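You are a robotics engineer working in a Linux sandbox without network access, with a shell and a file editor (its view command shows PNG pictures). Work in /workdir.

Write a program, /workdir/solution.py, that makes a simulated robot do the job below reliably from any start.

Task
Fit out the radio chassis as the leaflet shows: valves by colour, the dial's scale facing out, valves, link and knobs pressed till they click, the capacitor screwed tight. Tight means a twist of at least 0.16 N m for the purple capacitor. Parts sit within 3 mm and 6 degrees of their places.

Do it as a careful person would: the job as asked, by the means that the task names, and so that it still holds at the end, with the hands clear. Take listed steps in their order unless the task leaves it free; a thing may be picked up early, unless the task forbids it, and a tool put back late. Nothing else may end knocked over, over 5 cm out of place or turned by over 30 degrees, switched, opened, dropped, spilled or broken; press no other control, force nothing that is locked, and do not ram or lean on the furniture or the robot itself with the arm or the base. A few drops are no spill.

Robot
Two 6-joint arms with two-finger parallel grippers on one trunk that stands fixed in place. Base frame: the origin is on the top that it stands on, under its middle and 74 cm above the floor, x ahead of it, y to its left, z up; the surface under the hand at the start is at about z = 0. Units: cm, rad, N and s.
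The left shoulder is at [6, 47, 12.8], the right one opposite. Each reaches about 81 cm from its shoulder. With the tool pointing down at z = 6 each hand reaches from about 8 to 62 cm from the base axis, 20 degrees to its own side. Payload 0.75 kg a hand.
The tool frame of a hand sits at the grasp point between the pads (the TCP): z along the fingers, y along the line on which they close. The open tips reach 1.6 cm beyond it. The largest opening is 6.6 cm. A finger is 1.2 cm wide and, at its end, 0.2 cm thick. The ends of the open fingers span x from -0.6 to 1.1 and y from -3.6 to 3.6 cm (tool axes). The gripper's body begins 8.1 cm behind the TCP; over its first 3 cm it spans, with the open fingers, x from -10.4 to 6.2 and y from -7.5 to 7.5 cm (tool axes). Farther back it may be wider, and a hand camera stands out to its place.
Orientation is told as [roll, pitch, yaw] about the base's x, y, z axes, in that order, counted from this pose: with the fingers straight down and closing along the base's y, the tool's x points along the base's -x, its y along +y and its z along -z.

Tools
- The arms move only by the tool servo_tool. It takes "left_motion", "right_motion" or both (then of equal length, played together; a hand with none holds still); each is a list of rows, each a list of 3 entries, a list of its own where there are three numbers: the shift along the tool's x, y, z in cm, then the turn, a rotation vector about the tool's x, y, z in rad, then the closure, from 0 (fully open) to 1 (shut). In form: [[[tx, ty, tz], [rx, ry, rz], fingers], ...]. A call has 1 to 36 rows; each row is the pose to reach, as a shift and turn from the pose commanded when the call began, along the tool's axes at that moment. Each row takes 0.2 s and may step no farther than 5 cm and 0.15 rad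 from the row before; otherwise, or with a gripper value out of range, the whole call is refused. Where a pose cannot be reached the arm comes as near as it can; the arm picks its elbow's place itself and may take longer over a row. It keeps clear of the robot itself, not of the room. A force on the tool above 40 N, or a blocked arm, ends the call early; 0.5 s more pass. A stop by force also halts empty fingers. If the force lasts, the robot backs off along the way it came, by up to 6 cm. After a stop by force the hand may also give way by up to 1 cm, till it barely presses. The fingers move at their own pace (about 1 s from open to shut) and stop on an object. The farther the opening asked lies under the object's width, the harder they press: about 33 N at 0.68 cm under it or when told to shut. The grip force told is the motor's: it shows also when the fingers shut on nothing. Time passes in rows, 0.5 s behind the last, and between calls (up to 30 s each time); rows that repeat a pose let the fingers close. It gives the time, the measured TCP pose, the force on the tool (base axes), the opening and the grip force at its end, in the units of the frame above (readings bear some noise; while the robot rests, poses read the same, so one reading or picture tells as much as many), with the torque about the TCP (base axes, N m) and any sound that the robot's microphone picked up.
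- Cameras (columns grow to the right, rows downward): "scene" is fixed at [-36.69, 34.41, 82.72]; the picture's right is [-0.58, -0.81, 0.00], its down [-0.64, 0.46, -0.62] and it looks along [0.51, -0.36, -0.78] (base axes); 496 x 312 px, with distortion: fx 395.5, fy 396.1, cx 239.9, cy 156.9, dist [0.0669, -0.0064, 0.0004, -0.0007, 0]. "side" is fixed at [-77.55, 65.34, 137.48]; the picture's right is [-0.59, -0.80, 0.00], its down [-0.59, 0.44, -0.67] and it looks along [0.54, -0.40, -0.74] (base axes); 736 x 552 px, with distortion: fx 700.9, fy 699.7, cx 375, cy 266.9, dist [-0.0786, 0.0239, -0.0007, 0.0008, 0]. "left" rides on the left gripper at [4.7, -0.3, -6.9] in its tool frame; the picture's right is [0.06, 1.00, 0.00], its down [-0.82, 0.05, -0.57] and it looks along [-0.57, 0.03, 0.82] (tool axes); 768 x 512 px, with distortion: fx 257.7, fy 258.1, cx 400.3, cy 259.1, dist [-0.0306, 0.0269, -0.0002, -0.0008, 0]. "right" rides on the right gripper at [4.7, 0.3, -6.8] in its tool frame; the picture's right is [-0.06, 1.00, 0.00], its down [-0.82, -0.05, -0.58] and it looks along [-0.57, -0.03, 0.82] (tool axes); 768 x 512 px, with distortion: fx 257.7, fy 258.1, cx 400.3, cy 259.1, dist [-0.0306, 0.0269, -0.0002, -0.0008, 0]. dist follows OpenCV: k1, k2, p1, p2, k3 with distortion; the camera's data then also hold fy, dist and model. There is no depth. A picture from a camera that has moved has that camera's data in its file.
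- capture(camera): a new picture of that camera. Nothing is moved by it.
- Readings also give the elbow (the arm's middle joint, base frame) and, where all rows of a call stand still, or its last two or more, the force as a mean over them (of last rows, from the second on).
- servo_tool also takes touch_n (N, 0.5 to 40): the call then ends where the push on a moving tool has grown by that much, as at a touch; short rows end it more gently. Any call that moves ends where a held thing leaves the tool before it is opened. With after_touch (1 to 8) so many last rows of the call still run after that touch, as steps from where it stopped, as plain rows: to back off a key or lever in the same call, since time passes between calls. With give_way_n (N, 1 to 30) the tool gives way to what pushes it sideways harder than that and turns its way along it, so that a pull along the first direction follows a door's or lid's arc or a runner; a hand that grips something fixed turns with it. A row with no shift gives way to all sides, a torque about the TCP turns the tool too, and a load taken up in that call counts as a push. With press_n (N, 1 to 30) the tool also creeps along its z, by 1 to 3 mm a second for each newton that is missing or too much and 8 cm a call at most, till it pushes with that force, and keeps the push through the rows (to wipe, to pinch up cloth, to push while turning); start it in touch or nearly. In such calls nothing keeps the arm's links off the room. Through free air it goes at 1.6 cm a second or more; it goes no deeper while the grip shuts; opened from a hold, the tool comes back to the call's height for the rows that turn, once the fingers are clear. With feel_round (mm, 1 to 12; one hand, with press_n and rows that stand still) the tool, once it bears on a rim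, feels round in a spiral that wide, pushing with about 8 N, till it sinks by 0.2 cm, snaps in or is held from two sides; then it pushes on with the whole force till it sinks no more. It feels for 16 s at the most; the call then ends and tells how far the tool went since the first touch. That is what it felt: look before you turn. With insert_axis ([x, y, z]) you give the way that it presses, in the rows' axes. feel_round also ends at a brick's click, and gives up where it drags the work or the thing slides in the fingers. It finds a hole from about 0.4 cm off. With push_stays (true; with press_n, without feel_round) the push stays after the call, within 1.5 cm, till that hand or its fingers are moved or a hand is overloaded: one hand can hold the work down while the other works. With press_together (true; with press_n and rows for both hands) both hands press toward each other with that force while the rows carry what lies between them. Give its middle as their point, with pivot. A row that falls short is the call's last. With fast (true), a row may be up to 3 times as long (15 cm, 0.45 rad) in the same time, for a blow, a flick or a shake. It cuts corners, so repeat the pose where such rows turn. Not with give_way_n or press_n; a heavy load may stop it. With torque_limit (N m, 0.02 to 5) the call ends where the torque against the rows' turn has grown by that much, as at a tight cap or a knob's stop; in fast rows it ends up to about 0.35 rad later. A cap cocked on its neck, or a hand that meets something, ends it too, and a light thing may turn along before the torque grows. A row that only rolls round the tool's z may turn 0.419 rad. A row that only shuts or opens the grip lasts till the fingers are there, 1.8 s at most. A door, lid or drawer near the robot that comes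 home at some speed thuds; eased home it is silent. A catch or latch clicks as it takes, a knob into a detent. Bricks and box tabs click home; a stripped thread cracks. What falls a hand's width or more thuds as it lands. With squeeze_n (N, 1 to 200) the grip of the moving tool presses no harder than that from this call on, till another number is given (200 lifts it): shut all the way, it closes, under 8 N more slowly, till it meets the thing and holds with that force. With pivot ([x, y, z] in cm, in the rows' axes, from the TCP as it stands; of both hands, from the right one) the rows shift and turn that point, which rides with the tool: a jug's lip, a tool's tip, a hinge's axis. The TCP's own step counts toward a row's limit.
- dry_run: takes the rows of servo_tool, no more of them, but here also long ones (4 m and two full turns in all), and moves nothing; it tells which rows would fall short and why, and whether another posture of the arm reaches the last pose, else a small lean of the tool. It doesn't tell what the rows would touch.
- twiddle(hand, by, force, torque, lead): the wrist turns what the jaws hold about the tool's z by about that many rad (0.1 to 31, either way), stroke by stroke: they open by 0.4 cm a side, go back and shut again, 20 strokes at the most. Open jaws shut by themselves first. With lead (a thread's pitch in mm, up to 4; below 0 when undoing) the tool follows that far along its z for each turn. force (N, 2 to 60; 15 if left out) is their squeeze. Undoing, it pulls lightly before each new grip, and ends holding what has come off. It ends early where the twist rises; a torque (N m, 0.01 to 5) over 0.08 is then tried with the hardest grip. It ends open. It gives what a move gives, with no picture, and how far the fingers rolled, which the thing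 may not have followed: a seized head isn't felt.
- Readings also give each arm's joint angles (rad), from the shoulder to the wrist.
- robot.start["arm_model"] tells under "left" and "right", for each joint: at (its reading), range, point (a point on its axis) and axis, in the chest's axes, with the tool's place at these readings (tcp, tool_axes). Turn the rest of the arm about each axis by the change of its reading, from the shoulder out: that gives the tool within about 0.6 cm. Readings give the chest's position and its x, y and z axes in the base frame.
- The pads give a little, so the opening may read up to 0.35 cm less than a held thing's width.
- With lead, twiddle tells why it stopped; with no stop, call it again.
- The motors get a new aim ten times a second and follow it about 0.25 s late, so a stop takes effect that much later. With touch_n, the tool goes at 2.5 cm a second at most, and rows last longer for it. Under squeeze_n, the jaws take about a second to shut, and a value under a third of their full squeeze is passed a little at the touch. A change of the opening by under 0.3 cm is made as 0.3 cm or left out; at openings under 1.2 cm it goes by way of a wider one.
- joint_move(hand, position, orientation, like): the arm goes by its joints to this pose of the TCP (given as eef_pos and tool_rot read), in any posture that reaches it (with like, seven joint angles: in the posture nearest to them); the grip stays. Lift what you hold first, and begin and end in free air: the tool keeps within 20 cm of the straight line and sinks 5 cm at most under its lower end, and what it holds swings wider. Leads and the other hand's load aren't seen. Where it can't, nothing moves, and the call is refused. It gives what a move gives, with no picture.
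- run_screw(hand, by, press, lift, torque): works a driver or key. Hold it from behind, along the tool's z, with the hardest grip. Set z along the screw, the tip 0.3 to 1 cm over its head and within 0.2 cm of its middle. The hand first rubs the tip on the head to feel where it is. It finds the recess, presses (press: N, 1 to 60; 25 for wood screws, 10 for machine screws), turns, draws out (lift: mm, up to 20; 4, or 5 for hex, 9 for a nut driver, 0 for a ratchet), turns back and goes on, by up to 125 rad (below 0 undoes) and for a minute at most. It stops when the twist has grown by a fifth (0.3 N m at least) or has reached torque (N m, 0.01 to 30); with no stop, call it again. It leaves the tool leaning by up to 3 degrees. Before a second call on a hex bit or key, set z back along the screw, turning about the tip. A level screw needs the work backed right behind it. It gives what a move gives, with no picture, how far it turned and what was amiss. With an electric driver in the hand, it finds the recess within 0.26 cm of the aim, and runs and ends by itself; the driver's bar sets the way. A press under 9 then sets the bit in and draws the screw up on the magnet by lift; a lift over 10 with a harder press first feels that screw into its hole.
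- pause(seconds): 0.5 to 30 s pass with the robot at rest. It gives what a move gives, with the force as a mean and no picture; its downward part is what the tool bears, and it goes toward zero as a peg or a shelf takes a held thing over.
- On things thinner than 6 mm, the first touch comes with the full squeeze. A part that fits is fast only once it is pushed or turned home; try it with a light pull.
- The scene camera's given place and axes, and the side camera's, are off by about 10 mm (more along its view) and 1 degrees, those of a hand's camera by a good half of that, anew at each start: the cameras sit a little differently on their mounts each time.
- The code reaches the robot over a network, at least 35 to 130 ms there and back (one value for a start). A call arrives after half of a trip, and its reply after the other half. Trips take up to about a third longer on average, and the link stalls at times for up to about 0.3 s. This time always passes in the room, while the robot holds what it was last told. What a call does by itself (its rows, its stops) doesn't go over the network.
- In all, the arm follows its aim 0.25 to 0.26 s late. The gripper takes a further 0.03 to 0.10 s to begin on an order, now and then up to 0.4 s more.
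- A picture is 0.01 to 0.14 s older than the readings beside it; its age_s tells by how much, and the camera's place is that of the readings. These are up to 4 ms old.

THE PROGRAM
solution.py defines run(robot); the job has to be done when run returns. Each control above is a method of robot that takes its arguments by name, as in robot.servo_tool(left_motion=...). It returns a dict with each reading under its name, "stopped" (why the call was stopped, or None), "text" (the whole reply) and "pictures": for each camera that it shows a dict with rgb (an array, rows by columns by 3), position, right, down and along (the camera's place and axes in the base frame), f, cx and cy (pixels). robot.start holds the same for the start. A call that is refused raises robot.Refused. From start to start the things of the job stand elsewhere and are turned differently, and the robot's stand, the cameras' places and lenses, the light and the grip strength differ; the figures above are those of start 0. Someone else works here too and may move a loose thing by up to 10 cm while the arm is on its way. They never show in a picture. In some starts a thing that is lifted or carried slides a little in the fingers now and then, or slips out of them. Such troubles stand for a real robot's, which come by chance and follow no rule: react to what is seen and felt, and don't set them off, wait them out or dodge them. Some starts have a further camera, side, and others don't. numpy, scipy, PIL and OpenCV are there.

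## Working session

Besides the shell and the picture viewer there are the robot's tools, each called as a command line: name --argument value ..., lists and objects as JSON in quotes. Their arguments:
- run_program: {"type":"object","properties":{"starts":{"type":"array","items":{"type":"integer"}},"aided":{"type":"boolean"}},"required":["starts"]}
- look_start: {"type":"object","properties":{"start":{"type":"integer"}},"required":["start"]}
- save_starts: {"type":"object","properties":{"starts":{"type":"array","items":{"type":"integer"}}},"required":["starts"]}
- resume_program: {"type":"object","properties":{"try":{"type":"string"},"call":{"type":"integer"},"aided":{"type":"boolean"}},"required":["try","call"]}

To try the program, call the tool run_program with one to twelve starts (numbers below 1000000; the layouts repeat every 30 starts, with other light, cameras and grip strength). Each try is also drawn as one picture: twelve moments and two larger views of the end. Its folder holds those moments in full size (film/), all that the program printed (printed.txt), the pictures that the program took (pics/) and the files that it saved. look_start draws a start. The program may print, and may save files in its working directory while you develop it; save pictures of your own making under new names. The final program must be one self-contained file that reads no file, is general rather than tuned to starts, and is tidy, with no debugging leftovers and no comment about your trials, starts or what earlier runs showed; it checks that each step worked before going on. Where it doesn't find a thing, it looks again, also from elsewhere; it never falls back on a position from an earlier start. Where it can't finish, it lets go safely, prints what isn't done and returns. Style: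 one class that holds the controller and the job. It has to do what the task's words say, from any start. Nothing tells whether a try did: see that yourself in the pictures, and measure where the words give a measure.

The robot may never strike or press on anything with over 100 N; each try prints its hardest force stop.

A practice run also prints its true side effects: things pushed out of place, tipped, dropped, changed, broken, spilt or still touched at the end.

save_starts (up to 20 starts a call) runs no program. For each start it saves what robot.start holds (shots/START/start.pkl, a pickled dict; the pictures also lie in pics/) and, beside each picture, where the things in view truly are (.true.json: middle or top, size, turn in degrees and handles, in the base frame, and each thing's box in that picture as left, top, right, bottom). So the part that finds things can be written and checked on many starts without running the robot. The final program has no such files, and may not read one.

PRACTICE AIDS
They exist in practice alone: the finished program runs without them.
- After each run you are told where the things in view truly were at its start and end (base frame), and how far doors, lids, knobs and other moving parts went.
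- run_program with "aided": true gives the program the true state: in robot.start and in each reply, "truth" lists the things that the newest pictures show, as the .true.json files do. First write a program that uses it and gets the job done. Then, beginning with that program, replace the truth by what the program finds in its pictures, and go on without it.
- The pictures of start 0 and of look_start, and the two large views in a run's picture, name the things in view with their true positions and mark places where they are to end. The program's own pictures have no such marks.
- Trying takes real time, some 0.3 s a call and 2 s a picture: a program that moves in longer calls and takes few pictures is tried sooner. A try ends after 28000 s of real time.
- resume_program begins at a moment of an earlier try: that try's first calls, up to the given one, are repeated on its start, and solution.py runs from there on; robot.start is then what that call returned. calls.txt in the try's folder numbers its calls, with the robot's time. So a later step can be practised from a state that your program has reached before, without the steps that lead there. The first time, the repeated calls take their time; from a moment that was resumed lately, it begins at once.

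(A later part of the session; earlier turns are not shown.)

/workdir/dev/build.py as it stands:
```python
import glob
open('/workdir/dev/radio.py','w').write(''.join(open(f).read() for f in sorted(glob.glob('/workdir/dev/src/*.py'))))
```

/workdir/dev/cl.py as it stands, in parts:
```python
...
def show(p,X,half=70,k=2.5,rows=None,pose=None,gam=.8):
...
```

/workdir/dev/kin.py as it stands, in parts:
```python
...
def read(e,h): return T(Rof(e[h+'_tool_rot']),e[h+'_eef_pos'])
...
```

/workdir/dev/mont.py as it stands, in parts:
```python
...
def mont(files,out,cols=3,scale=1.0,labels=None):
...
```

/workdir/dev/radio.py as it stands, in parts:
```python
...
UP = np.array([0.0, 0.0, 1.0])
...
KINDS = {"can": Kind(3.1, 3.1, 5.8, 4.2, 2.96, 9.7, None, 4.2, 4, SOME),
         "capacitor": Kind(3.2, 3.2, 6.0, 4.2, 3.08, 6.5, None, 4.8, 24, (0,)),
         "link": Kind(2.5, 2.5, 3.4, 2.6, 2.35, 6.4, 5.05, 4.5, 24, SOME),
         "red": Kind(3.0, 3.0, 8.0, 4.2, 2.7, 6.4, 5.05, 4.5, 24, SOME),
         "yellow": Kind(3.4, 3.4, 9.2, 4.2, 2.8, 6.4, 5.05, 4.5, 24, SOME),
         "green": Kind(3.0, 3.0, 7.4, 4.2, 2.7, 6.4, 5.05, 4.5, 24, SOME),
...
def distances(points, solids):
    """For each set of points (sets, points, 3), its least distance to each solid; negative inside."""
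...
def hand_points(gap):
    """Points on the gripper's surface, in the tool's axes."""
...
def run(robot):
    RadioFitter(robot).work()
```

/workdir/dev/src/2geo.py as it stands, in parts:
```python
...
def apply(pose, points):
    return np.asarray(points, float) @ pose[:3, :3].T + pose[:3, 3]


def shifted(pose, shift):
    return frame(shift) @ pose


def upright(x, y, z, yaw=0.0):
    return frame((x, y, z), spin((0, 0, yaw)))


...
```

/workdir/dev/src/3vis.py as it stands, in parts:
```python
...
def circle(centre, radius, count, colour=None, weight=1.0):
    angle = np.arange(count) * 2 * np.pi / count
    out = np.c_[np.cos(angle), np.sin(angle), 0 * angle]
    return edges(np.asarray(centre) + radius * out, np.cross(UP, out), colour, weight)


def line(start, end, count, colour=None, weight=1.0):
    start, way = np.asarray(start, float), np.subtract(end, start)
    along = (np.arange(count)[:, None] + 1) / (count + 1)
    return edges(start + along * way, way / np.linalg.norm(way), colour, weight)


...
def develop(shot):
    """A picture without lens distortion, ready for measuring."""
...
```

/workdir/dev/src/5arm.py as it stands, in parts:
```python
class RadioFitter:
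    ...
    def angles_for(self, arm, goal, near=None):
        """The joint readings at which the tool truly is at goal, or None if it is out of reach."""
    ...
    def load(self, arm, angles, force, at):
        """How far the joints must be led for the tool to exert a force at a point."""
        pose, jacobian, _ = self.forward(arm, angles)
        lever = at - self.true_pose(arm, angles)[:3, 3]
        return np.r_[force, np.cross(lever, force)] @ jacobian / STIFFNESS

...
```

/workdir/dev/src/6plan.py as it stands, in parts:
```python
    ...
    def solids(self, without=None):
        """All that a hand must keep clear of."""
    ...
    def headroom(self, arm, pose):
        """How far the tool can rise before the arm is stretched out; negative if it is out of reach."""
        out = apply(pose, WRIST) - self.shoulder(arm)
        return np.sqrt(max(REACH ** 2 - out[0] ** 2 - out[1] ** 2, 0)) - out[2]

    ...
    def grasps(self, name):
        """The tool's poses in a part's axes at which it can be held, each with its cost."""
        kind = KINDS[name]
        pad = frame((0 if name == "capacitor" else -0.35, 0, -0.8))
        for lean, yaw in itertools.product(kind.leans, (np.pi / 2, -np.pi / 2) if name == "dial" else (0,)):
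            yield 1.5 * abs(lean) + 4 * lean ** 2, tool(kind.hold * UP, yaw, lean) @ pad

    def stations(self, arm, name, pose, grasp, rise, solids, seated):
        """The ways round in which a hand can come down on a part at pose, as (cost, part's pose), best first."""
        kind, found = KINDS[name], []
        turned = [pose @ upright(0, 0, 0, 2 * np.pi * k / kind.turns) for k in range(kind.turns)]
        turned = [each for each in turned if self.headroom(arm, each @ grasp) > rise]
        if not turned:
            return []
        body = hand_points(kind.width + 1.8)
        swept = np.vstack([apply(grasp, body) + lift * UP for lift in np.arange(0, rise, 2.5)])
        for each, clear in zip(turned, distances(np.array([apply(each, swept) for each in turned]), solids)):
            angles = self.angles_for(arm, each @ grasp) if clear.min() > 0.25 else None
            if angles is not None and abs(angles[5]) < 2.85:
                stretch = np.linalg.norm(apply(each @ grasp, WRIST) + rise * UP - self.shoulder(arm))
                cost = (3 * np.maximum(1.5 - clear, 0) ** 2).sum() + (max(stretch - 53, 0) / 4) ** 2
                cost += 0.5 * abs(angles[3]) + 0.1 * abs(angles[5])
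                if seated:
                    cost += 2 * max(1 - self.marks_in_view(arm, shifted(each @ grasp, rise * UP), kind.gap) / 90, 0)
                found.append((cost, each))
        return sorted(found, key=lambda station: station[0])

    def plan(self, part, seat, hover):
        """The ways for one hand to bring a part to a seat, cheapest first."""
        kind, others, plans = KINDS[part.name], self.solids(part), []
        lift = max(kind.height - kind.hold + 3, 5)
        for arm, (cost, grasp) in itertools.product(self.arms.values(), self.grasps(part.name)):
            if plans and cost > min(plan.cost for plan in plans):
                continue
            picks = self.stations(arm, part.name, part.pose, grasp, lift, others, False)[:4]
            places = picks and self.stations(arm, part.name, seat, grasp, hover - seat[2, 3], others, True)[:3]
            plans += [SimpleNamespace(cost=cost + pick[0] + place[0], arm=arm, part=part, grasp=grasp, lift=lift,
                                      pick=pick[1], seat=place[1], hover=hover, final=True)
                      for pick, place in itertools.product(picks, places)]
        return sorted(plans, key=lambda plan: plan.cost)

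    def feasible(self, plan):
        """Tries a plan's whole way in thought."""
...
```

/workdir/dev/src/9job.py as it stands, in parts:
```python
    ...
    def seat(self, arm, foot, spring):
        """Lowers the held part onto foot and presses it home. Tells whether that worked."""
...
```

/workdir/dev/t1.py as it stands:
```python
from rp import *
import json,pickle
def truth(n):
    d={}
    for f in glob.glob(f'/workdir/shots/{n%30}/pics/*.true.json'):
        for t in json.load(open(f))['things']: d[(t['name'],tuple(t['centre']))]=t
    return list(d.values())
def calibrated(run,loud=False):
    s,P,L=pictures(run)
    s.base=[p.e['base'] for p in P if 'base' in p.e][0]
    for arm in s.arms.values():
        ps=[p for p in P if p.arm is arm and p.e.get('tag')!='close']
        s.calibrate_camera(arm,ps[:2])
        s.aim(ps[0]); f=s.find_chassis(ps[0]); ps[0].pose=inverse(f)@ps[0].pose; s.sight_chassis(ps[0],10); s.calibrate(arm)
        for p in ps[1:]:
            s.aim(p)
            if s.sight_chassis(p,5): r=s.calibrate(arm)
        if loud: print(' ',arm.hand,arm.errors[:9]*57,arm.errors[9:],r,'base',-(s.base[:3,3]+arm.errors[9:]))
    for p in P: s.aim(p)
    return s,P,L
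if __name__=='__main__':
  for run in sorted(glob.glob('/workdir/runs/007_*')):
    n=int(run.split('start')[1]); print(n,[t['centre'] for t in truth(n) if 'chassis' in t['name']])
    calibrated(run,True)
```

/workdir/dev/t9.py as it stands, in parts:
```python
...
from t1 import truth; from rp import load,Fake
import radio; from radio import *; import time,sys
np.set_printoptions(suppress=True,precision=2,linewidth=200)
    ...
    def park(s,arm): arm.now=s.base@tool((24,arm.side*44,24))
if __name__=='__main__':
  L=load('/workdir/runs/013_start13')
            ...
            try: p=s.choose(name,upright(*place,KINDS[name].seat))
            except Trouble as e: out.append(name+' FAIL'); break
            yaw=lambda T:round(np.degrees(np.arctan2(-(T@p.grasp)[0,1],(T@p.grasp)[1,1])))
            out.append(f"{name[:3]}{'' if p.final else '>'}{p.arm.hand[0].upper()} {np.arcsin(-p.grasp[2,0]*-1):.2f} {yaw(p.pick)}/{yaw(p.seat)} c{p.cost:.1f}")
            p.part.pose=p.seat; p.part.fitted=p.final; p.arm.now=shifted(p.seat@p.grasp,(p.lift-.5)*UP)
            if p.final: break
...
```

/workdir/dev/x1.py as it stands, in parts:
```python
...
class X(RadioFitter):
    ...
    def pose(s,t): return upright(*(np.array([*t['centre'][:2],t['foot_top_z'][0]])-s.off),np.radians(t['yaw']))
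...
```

```bash
cd /workdir/dev; cat > ed.py <<'E'
import subprocess
def sub(f,a,b,n=1):
    import glob; f=glob.glob(f'/workdir/dev/src/{f}*')[0]
    s=open(f).read(); assert s.count(a)>=1,(f,a); assert n==0 or s.count(a)==n,(s.count(a),a); open(f,'w').write(s.replace(a,b))
def cut(f,a,b,new=''):
    import glob; f=glob.glob(f'/workdir/dev/src/{f}*')[0]
    s=open(f).read(); i=s.index(a); j=s.index(b,i+1) if b else len(s); open(f,'w').write(s[:i]+new+s[j:])
import atexit; atexit.register(lambda:subprocess.run(['python','/workdir/dev/build.py']))
E
python - <<'E'
from ed import *
sub('6','grasp, hover - seat[2, 3], others, True)','grasp, max(hover - seat[2, 3], lift), others, True)')
sub('6','shifted(each @ grasp, rise * UP), kind.gap)','shifted(each @ grasp, (kind.hover - kind.seat) * UP), kind.gap)')
E
sed -i 's/np.arcsin(-p.grasp\[2,0\]\*-1)/np.arcsin(-p.grasp[2,0])/' t9.py
(python t9.py $(seq 0 2 29) > /tmp/a.txt &  python t9.py $(seq 1 2 29) > /tmp/b.txt; wait); cat /tmp/a.txt /tmp/b.txt | sort -n | cut -c1-420 | head -12;  cat /tmp/a.txt /tmp/b.txt | sort -n | tr '|' '\n' | awk '/s can/{n=$1} /FAIL/{print n,$0}' | tr '\n' ';'
```

```text
0 6s can>R -0.00 22/0 c2.4 | canL -0.00 0/-90 c0.4 | canR -0.30 -6/-90 c1.8 | capR -0.00 35/60 c0.5 | linL -0.15 -139/90 c2.9 | white FAIL | bluL -0.30 -124/90 c1.6 | greL 0.30 -49/-45 c1.1 | yelL -0.00 -79/45 c0.4 | redL -0.00 -19/-90 c0.3 | shiL -0.00 -102/-120 c0.9 | dial FAIL | knoR -0.00 84/-15 c7.6 | knoR -0.00 100/45 c4.6 | knoR -0.00 82/75 c4.0
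1 6s can>R -0.00 24/0 c2.4 | canL -0.00 0/-90 c0.4 | canR -0.30 -179/-90 c2.0 | capR -0.00 -3/60 c0.6 | linL -0.15 -153/90 c2.9 | white FAIL | bluL 0.30 102/-75 c1.3 | greL -0.15 117/135 c1.1 | yelL -0.00 -93/45 c0.5 | redL -0.00 -33/-90 c0.3 | shiL -0.00 -79/-120 c0.9 | dial FAIL | knoR -0.00 79/-15 c7.6 | knoR -0.00 82/45 c4.6 | knoR -0.00 72/75 c4.1
2 7s can>R -0.00 7/0 c2.4 | canL -0.00 0/-90 c0.4 | canR -0.30 -70/-90 c2.0 | capR -0.00 26/60 c0.5 | linL -0.15 -143/90 c2.9 | white FAIL | bluL -0.30 -53/90 c1.2 | greL 0.30 -53/-45 c1.2 | yelL -0.00 -83/45 c0.5 | redL -0.00 -23/-90 c0.3 | shiL -0.00 -79/-120 c0.9 | dial FAIL | knoR -0.00 71/-15 c7.6 | knoR -0.00 80/45 c4.6 | knoR -0.00 97/75 c4.0
3 9s can>R -0.00 79/0 c2.1 | canL -0.00 0/-90 c0.4 | can>R -0.00 113/0 c2.1 | canL -0.00 0/-90 c0.4 | cap>R -0.00 -1/105 c1.6 | capL -0.00 -60/-60 c0.0 | linL -0.15 -156/-90 c2.2 | whiL 0.15 114/-30 c4.9 | bluL -0.00 -21/-75 c0.0 | greL -0.15 114/135 c0.9 | yelL -0.00 9/45 c0.4 | redL -0.00 -6/-90 c0.3 | shiL -0.00 -95/-120 c0.6 | diaL 0.75 -103/-90 c6.5 | knoR -0.00 115/60 c7.9 | knob FAIL | knob FAIL
4 9s can>R -0.00 18/0 c2.4 | canL -0.00 0/-90 c0.4 | canR -0.30 -105/-90 c2.0 | capR -0.00 10/60 c0.5 | linL -0.15 -123/90 c2.9 | white FAIL | bluL -0.30 -48/90 c1.2 | greL 0.30 -33/-45 c1.6 | yelL -0.00 -63/45 c0.4 | redL -0.00 -3/-90 c0.4 | shield FAIL | dial FAIL | knoR -0.00 86/-60 c6.4 | knob FAIL | knob FAIL
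5 7s can>R -0.00 65/0 c2.4 | canL -0.00 0/-90 c0.4 | canR -0.30 8/-90 c1.7 | capR -0.00 16/60 c0.5 | linL -0.15 -169/90 c3.0 | white FAIL | bluL 0.30 11/-75 c1.3 | greL -0.15 101/135 c0.9 | yelL -0.00 26/45 c0.5 | redL -0.00 -34/-90 c0.3 | shiL -0.00 -93/-120 c0.9 | dial FAIL | knoR -0.00 87/-15 c7.6 | knoR -0.00 93/45 c4.6 | knoR -0.00 59/75 c4.0
6 9s can>R -0.00 82/0 c2.4 | canL -0.00 0/-90 c0.4 | canR -0.30 -67/-90 c1.9 | capR -0.00 13/60 c0.5 | linL 0.30 74/-90 c3.0 | white FAIL | bluL -0.30 -31/90 c1.2 | greL 0.30 -16/-45 c1.1 | yelL -0.00 -46/45 c0.4 | redL -0.00 29/-90 c0.4 | shiL -0.00 -75/-120 c0.9 | dial FAIL | knoR -0.00 135/-15 c7.7 | knob FAIL | knob FAIL
7 8s can>R -0.00 58/0 c2.4 | canL -0.00 0/-90 c0.4 | canR 0.15 -178/90 c2.9 | capR -0.00 34/60 c0.5 | linL -0.15 -132/90 c2.9 | white FAIL | bluL -0.30 -57/90 c1.2 | greL 0.15 48/-45 c3.3 | yelL -0.00 -72/45 c0.4 | redL -0.00 -12/-90 c0.3 | shiL -0.00 -74/-120 c0.9 | dial FAIL | knoR -0.00 76/-15 c7.7 | knob FAIL | knob FAIL
8 5s can>R -0.00 3/0 c2.4 | canL -0.00 0/-90 c0.4 | canR -0.30 -90/-90 c2.0 | capR -0.00 4/60 c0.5 | linL -0.15 -126/90 c2.9 | white FAIL | bluL -0.30 -51/90 c1.2 | greL 0.30 -36/-45 c1.0 | yelL -0.00 -66/45 c0.4 | redL -0.00 -6/-90 c0.4 | shiL -0.00 -82/-120 c0.9 | dial FAIL | knoR -0.00 77/-15 c7.7 | knoR -0.00 82/45 c4.6 | knoR -0.15 104/90 c6.2
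9 6s can>R -0.00 66/0 c2.4 | canL -0.00 0/-90 c0.4 | canR -0.30 2/-90 c1.7 | capR -0.00 23/60 c0.5 | linL -0.15 -136/90 c2.9 | white FAIL | bluL -0.30 -46/90 c1.2 | greL 0.15 -46/-45 c1.8 | yelL -0.00 -76/45 c0.4 | redL -0.00 -16/-90 c0.3 | shiL -0.00 -91/-120 c0.9 | dial FAIL | knoR -0.00 89/-15 c7.6 | knoR -0.00 23/45 c4.6 | knoR -0.00 65/75 c4.0
10 9s can>R -0.00 80/0 c2.4 | canL -0.00 0/-90 c0.4 | canR -0.30 121/-90 c1.9 | capR -0.00 15/60 c0.5 | linL -0.15 -131/90 c2.9 | white FAIL | bluL -0.30 -41/90 c1.2 | greL 0.30 -41/-45 c1.1 | yelL -0.00 -71/45 c0.4 | redL -0.00 4/-90 c0.3 | shiL -0.00 -49/-120 c1.0 | dial FAIL | knoR -0.00 87/-15 c7.6 | knob FAIL | knob FAIL
11 8s can>R -0.00 75/0 c2.4 | canL -0.00 0/-90 c0.4 | canR -0.30 69/-90 c1.8 | capR -0.00 27/60 c0.5 | linL -0.30 -149/90 c5.4 | white FAIL | bluL -0.30 -44/90 c1.2 | greL -0.15 31/135 c5.3 | yelL -0.00 -74/45 c0.5 | redL -0.00 -14/-90 c0.3 | shiL -0.00 -71/-120 c0.9 | dial FAIL | knoR -0.00 67/-15 c7.7 | knob FAIL | knob FAIL
0  white FAIL ;0  dial FAIL ;1  white FAIL ;1  dial FAIL ;2  white FAIL ;2  dial FAIL ;3  knob FAIL ;3  knob FAIL;4  white FAIL ;4  shield FAIL ;4  dial FAIL ;4  knob FAIL ;4  knob FAIL;5  white FAIL ;5  dial FAIL ;6  white FAIL ;6  dial FAIL ;6  knob FAIL ;6  knob FAIL;7  white FAIL ;7  dial FAIL ;7  knob FAIL ;7  knob FAIL;8  white FAIL ;8  dial FAIL ;9  white FAIL ;9  dial FAIL ;10  white FAIL ;10  dial FAIL ;10  knob FAIL ;10  knob FAIL;11  white FAIL ;11  dial FAIL ;11  knob FAIL ;11  knob FAIL;12  white FAIL ;12  dial FAIL ;12  knob FAIL ;12  knob FAIL;13  white FAIL ;13  dial FAIL ;13  knob FAIL;14  white FAIL ;14  dial FAIL ;14  knob FAIL ;14  knob FAIL;15  knob FAIL ;15  knob FAIL ;15  knob FAIL;16  white FAIL ;16  dial FAIL ;17  white FAIL ;17  dial FAIL ;17  knob FAIL ;17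  knob FAIL;18  white FAIL ;18  dial FAIL ;18  knob FAIL;19  white FAIL ;19  dial FAIL ;20  white FAIL ;20  dial FAIL ;21  white FAIL ;21  dial FAIL ;21  knob FAIL;22  white FAIL ;22  dial FAIL ;22  knob FAIL ;22  knob FAIL;23  knob FAIL ;24  white FAIL ;24  dial FAIL ;24  knob FAIL ;24  knob FAIL;25  white FAIL ;25  dial FAIL ;26  white FAIL ;26  dial FAIL ;27  white FAIL ;27  shield FAIL ;27  dial FAIL ;28  white FAIL ;28  dial FAIL ;29  knob FAIL ;29  knob FAIL ;29  knob FAIL;
```

```bash
cd /workdir/dev; python - <<'E'
s=open('t9.py').read()
s=s.replace("except Trouble as e: out.append(name+' FAIL'); break","""except Trouble as e:
                out.append(name+' FAIL')
                if os.environ.get('WHY'): why(s,name,upright(*place,KINDS[name].seat))
                break""").replace("import time,sys","import time,sys,os").replace("if __name__","""def why(s,name,seat):
    k=KINDS[name]; lift=max(k.height-k.hold+3,5)
    for part in [p for p in s.parts if p.name==name and not p.fitted]:
      S=s.solids(part); print(' ',name,part.pose[:3,3])
      for arm in s.arms.values():
        for c,g in s.grasps(name):
            r=[]
            for pose in(part.pose,seat):
                T=[pose@upright(0,0,0,2*np.pi*i/k.turns) for i in range(k.turns)]; T=[t for t in T if s.headroom(arm,t@g)>lift]; n=len(T)
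                T=[t for t in T if (a:=s.angles_for(arm,t@g)) is not None and abs(a[5])<2.85]
                if not T: r.append(f'none({n})'); continue
                B=np.vstack([apply(g,hand_points(k.width+1.8))+l*UP for l in np.arange(0,lift,2.5)]); d=distances(np.array([apply(t,B) for t in T]),S); i=d.min(1).argmax(); j=d[i].argmin()
                pts=apply(T[i],B); w=distances(pts[:,None],[S[j]]).argmin()
                r.append(f'{len(T)} clear {d[i].min():.2f} by {S[j][0][:2,3]} pt {hand_points(k.width+1.8)[w%len(hand_points(1))]}')
            if not any('none(0' in x for x in r): print('   ',arm.hand,round(np.arcsin(-g[2,0]),2),r)
      print('   feasible',[(round(p.cost,1),s.feasible(p)) for p in s.plan(part,seat,k.hover)[:4]])
if __name__""")
open('t9.py','w').write(s)
E
WHY=1 python t9.py 4 | cut -c1-220
```

```text
  white [ 6.3 29.4  0.9]
    left 0.42 ['20 clear -0.01 by [ 7.6 23.3] pt [ 5.   0.  -6.3]', '5 clear 1.28 by [  6.8 -12. ] pt [-0.74  3.48  0.1 ]']
   feasible []
  shield [-19.3  18.5   0. ]
    left -0.0 ['22 clear 9.00 by [0. 0.] pt [-0.2   3.05  1.6 ]', '21 clear 1.14 by [6.8 0.4] pt [ 1.48  4.06 -0.8 ]']
    left 0.15 ['22 clear 9.00 by [0. 0.] pt [-0.2   3.05  1.6 ]', '21 clear 1.11 by [6.8 0.4] pt [-1.06 -4.06 -0.8 ]']
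    left 0.3 ['20 clear 9.00 by [0. 0.] pt [-0.2   3.05  1.6 ]', '21 clear 0.77 by [6.8 0.4] pt [-1.06 -4.06 -0.8 ]']
    left -0.15 ['22 clear 9.00 by [0. 0.] pt [-0.2   3.05  1.6 ]', '22 clear 0.79 by [6.8 0.4] pt [ 1.48  4.06 -0.8 ]']
    left 0.42 ['20 clear 9.00 by [0. 0.] pt [-0.2   3.05  1.6 ]', '19 clear 0.21 by [ 0.4 -6.2] pt [ 2.2 -2.8 -4.1]']
    left -0.3 ['22 clear 9.00 by [0. 0.] pt [-0.2   3.05  1.6 ]', '23 clear 0.84 by [ 0.4 -6.2] pt [-2.72  2.8  -5.4 ]']
   feasible [(np.float64(0.9), False), (np.float64(0.9), False), (np.float64(0.9), False), (np.float64(0.9), False)]
  dial [ -2.2 -26.5   0.6]
    right -0.0 ['1 clear 1.90 by [ -2.2 -26.5] pt [-0.2   1.35  1.6 ]', 'none(1)']
    right -0.15 ['1 clear 1.83 by [ -2.2 -26.5] pt [-0.2   1.35  1.6 ]', 'none(1)']
    right 0.2 ['1 clear 1.80 by [ -2.2 -26.5] pt [0.95 1.35 1.6 ]', '1 clear 0.97 by [-19.   0.] pt [ 2.4  7.5 -8.1]']
    right -0.3 ['1 clear 1.77 by [ -2.2 -26.5] pt [-0.2   1.35  1.6 ]', 'none(1)']
    right -0.45 ['1 clear 1.74 by [ -2.2 -26.5] pt [-0.2   1.35  1.6 ]', 'none(1)']
    right 0.4 ['1 clear 1.73 by [ -2.2 -26.5] pt [0.95 1.35 1.6 ]', '1 clear 0.07 by [-19.   0.] pt [ 2.4  7.5 -8.1]']
    right -0.6 ['1 clear 1.73 by [ -2.2 -26.5] pt [-0.2   1.35  1.6 ]', 'none(1)']
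    right 0.55 ['1 clear 1.70 by [ -2.2 -26.5] pt [0.95 1.35 1.6 ]', '1 clear -0.35 by [-19.   0.] pt [ 2.4  7.5 -8.1]']
    right 0.65 ['1 clear 1.70 by [ -2.2 -26.5] pt [0.95 1.35 1.6 ]', '1 clear -0.50 by [-19.   0.] pt [ 2.4  7.5 -8.1]']
    right 0.75 ['1 clear 1.71 by [ -2.2 -26.5] pt [0.95 1.35 1.6 ]', '1 clear -0.58 by [-19.   0.] pt [ 2.4  7.5 -8.1]']
   feasible [(np.float64(2.3), False)]
  knob [-20.6 -19.3   0. ]
    right -0.0 ['22 clear 0.55 by [0. 0.] pt [-0.2  2.6  1.6]', '22 clear 0.85 by [0. 0.] pt [-0.2  2.6  1.6]']
    right -0.15 ['22 clear 0.48 by [0. 0.] pt [-0.2  2.6  1.6]', '22 clear 0.78 by [0. 0.] pt [-0.2  2.6  1.6]']
    right 0.2 ['21 clear 0.45 by [0. 0.] pt [0.95 2.6  1.6 ]', '22 clear 0.75 by [0. 0.] pt [0.95 2.6  1.6 ]']
    right -0.3 ['23 clear 0.42 by [0. 0.] pt [-0.2  2.6  1.6]', '22 clear 0.72 by [0. 0.] pt [-0.2  2.6  1.6]']
    right -0.45 ['24 clear 0.39 by [0. 0.] pt [-0.2  2.6  1.6]', '23 clear 0.69 by [0. 0.] pt [-0.2  2.6  1.6]']
    right 0.4 ['20 clear 0.38 by [0. 0.] pt [0.95 2.6  1.6 ]', '21 clear 0.68 by [0. 0.] pt [0.95 2.6  1.6 ]']
    right -0.6 ['24 clear 0.38 by [0. 0.] pt [-0.2  2.6  1.6]', '24 clear 0.68 by [0. 0.] pt [-0.2  2.6  1.6]']
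    right 0.55 ['20 clear 0.35 by [0. 0.] pt [0.95 2.6  1.6 ]', '21 clear 0.65 by [0. 0.] pt [0.95 2.6  1.6 ]']
    right 0.65 ['20 clear 0.35 by [0. 0.] pt [0.95 2.6  1.6 ]', '21 clear 0.65 by [0. 0.] pt [0.95 2.6  1.6 ]']
    right 0.75 ['20 clear 0.36 by [0. 0.] pt [0.95 2.6  1.6 ]', '21 clear 0.66 by [0. 0.] pt [0.95 2.6  1.6 ]']
    left -0.45 ['2 clear -0.29 by [-19.   0.] pt [-10.4   2.5 -11. ]', '10 clear -0.53 by [ 0.4 -6.2] pt [-3.19 -2.35 -6.7 ]']
    left -0.6 ['4 clear 0.38 by [0. 0.] pt [-0.2  2.6  1.6]', '12 clear -0.12 by [-19.   0.] pt [-2.4  7.5 -8.1]']
    left 0.55 ['5 clear 0.35 by [0. 0.] pt [0.95 2.6  1.6 ]', '12 clear 0.10 by [-19.   0.] pt [ 2.4 -7.5 -8.1]']
    left 0.65 ['6 clear 0.35 by [0. 0.] pt [0.95 2.6  1.6 ]', '12 clear -0.07 by [-19.   0.] pt [ 2.4 -7.5 -8.1]']
    left 0.75 ['7 clear 0.36 by [0. 0.] pt [0.95 2.6  1.6 ]', '12 clear -0.40 by [0.4 0. ] pt [ 2.4  7.5 -8.1]']
   feasible [(np.float64(4.6), False), (np.float64(4.6), False), (np.float64(4.6), False), (np.float64(4.6), False)]
  knob [-16.2 -29.8   0. ]
    right -0.0 ['22 clear 0.55 by [0. 0.] pt [-0.2  2.6  1.6]', '22 clear 0.85 by [0. 0.] pt [-0.2  2.6  1.6]']
    right -0.15 ['23 clear 0.48 by [0. 0.] pt [-0.2  2.6  1.6]', '22 clear 0.78 by [0. 0.] pt [-0.2  2.6  1.6]']
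    right 0.2 ['21 clear 0.45 by [0. 0.] pt [0.95 2.6  1.6 ]', '22 clear 0.75 by [0. 0.] pt [0.95 2.6  1.6 ]']
    right -0.3 ['23 clear 0.42 by [0. 0.] pt [-0.2  2.6  1.6]', '22 clear 0.72 by [0. 0.] pt [-0.2  2.6  1.6]']
    right -0.45 ['23 clear 0.39 by [0. 0.] pt [-0.2  2.6  1.6]', '23 clear 0.69 by [0. 0.] pt [-0.2  2.6  1.6]']
    right 0.4 ['20 clear 0.38 by [0. 0.] pt [0.95 2.6  1.6 ]', '21 clear 0.68 by [0. 0.] pt [0.95 2.6  1.6 ]']
    right -0.6 ['23 clear 0.38 by [0. 0.] pt [-0.2  2.6  1.6]', '24 clear 0.68 by [0. 0.] pt [-0.2  2.6  1.6]']
    right 0.55 ['19 clear 0.35 by [0. 0.] pt [0.95 2.6  1.6 ]', '21 clear 0.65 by [0. 0.] pt [0.95 2.6  1.6 ]']
    right 0.65 ['17 clear 0.35 by [0. 0.] pt [0.95 2.6  1.6 ]', '21 clear 0.65 by [0. 0.] pt [0.95 2.6  1.6 ]']
    right 0.75 ['14 clear 0.36 by [0. 0.] pt [0.95 2.6  1.6 ]', '21 clear 0.66 by [0. 0.] pt [0.95 2.6  1.6 ]']
   feasible [(np.float64(4.6), False), (np.float64(4.6), False), (np.float64(4.6), False), (np.float64(4.6), False)]
  knob [-20.6 -19.3   0. ]
    right -0.0 ['22 clear 0.55 by [0. 0.] pt [-0.2  2.6  1.6]', '22 clear 0.85 by [0. 0.] pt [-0.2  2.6  1.6]']
    right -0.15 ['22 clear 0.48 by [0. 0.] pt [-0.2  2.6  1.6]', '22 clear 0.78 by [0. 0.] pt [-0.2  2.6  1.6]']
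    right 0.2 ['21 clear 0.45 by [0. 0.] pt [0.95 2.6  1.6 ]', '21 clear 0.75 by [0. 0.] pt [0.95 2.6  1.6 ]']
    right -0.3 ['23 clear 0.42 by [0. 0.] pt [-0.2  2.6  1.6]', '23 clear 0.72 by [0. 0.] pt [-0.2  2.6  1.6]']
    right -0.45 ['24 clear 0.39 by [0. 0.] pt [-0.2  2.6  1.6]', '23 clear 0.69 by [0. 0.] pt [-0.2  2.6  1.6]']
    right 0.4 ['20 clear 0.38 by [0. 0.] pt [0.95 2.6  1.6 ]', '21 clear 0.68 by [0. 0.] pt [0.95 2.6  1.6 ]']
    right -0.6 ['24 clear 0.38 by [0. 0.] pt [-0.2  2.6  1.6]', '24 clear 0.68 by [0. 0.] pt [-0.2  2.6  1.6]']
    right 0.55 ['20 clear 0.35 by [0. 0.] pt [0.95 2.6  1.6 ]', '21 clear 0.65 by [0. 0.] pt [0.95 2.6  1.6 ]']
    right 0.65 ['20 clear 0.35 by [0. 0.] pt [0.95 2.6  1.6 ]', '21 clear 0.65 by [0. 0.] pt [0.95 2.6  1.6 ]']
    right 0.75 ['20 clear 0.36 by [0. 0.] pt [0.95 2.6  1.6 ]', '21 clear 0.66 by [0. 0.] pt [0.95 2.6  1.6 ]']
    left -0.45 ['2 clear -0.29 by [-19.   0.] pt [-10.4   2.5 -11. ]', '6 clear -0.33 by [0.4 0. ] pt [-10.4  -2.5  -8.1]']
    left -0.6 ['4 clear 0.38 by [0. 0.] pt [-0.2  2.6  1.6]', '8 clear -0.43 by [-19.   0.] pt [  0.    4.5 -23. ]']
    left 0.55 ['5 clear 0.35 by [0. 0.] pt [0.95 2.6  1.6 ]', '8 clear 0.65 by [0. 0.] pt [0.95 2.6  1.6 ]']
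    left 0.65 ['6 clear 0.35 by [0. 0.] pt [0.95 2.6  1.6 ]', '9 clear 0.31 by [ 0.4 -6.2] pt [ 2.4   3.75 -8.1 ]']
    left 0.75 ['7 clear 0.36 by [0. 0.] pt [0.95 2.6  1.6 ]', '10 clear -0.17 by [ 0.4 -6.2] pt [ 2.4   3.75 -8.1 ]']
   feasible [(np.float64(4.0), False), (np.float64(4.0), False), (np.float64(4.0), False), (np.float64(4.0), False)]
  knob [-16.2 -29.8   0. ]
    right -0.0 ['22 clear 0.55 by [0. 0.] pt [-0.2  2.6  1.6]', '22 clear 0.85 by [0. 0.] pt [-0.2  2.6  1.6]']
    right -0.15 ['23 clear 0.48 by [0. 0.] pt [-0.2  2.6  1.6]', '22 clear 0.78 by [0. 0.] pt [-0.2  2.6  1.6]']
    right 0.2 ['21 clear 0.45 by [0. 0.] pt [0.95 2.6  1.6 ]', '21 clear 0.75 by [0. 0.] pt [0.95 2.6  1.6 ]']
    right -0.3 ['23 clear 0.42 by [0. 0.] pt [-0.2  2.6  1.6]', '23 clear 0.72 by [0. 0.] pt [-0.2  2.6  1.6]']
    right -0.45 ['23 clear 0.39 by [0. 0.] pt [-0.2  2.6  1.6]', '23 clear 0.69 by [0. 0.] pt [-0.2  2.6  1.6]']
    right 0.4 ['20 clear 0.38 by [0. 0.] pt [0.95 2.6  1.6 ]', '21 clear 0.68 by [0. 0.] pt [0.95 2.6  1.6 ]']
    right -0.6 ['23 clear 0.38 by [0. 0.] pt [-0.2  2.6  1.6]', '24 clear 0.68 by [0. 0.] pt [-0.2  2.6  1.6]']
    right 0.55 ['19 clear 0.35 by [0. 0.] pt [0.95 2.6  1.6 ]', '21 clear 0.65 by [0. 0.] pt [0.95 2.6  1.6 ]']
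    right 0.65 ['17 clear 0.35 by [0. 0.] pt [0.95 2.6  1.6 ]', '21 clear 0.65 by [0. 0.] pt [0.95 2.6  1.6 ]']
    right 0.75 ['14 clear 0.36 by [0. 0.] pt [0.95 2.6  1.6 ]', '21 clear 0.66 by [0. 0.] pt [0.95 2.6  1.6 ]']
   feasible [(np.float64(4.0), False), (np.float64(4.0), False), (np.float64(4.0), False), (np.float64(4.0), False)]
4 16s can>R -0.00 18/0 c2.4 | canL -0.00 0/-90 c0.4 | canR -0.30 -105/-90 c2.0 | capR -0.00 10/60 c0.5 | linL -0.15 -123/90 c2.9 | white FAIL | bluL -0.30 -48/90 c1.2 | greL 0.30 -33/-45 c1.6 | yelL -0.00 -63/45 c0.4 | r
```

```bash
cd /workdir/dev; ls ../shots/*/pics/*side.png | wc -l; ls ../runs/012_start1/film | head -30; python - <<'E'
from cl import *
import json
ims=[]
for n in range(30):
    f=f'/workdir/shots/{n}/pics/000_side'
    try: j=json.load(open(f+'.json'))
    except: continue
    p=develop({**j,'rgb':cv2.imread(f+'.png')[...,::-1]}); p.pose=p.told
    rows=np.vstack([line((0,0,0),(0,0,60),11),circle((0,0,0),5.2,16),circle((0,0,15),5.2,16)])
    ims.append(show(p,np.array([0,0,25.]),130,1.45,rows)[::-1,::-1]); print(n,j['position'])
    if len(ims)==8: break
mont(ims,'../v/a.png',4)
E
```

```text
30
00_0s.png
01_18s.png
02_42s.png
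03_61s.png
04_89s.png
05_111s.png
06_141s.png
07_169s.png
08_209s.png
09_248s.png
10_308s.png
11_348s.png
0 [-77.55, 65.34, 137.48]
1 [-54.24, -80.9, 150.45]
2 [-70.31, -81.37, 132.45]
3 [-24.93, -59.04, 73.01]
4 [-32.41, 56.49, 78.87]
5 [-55.72, -91.87, 150.13]
6 [-20.92, -104.97, 143.24]
7 [-67.85, -80.47, 132.39]
```

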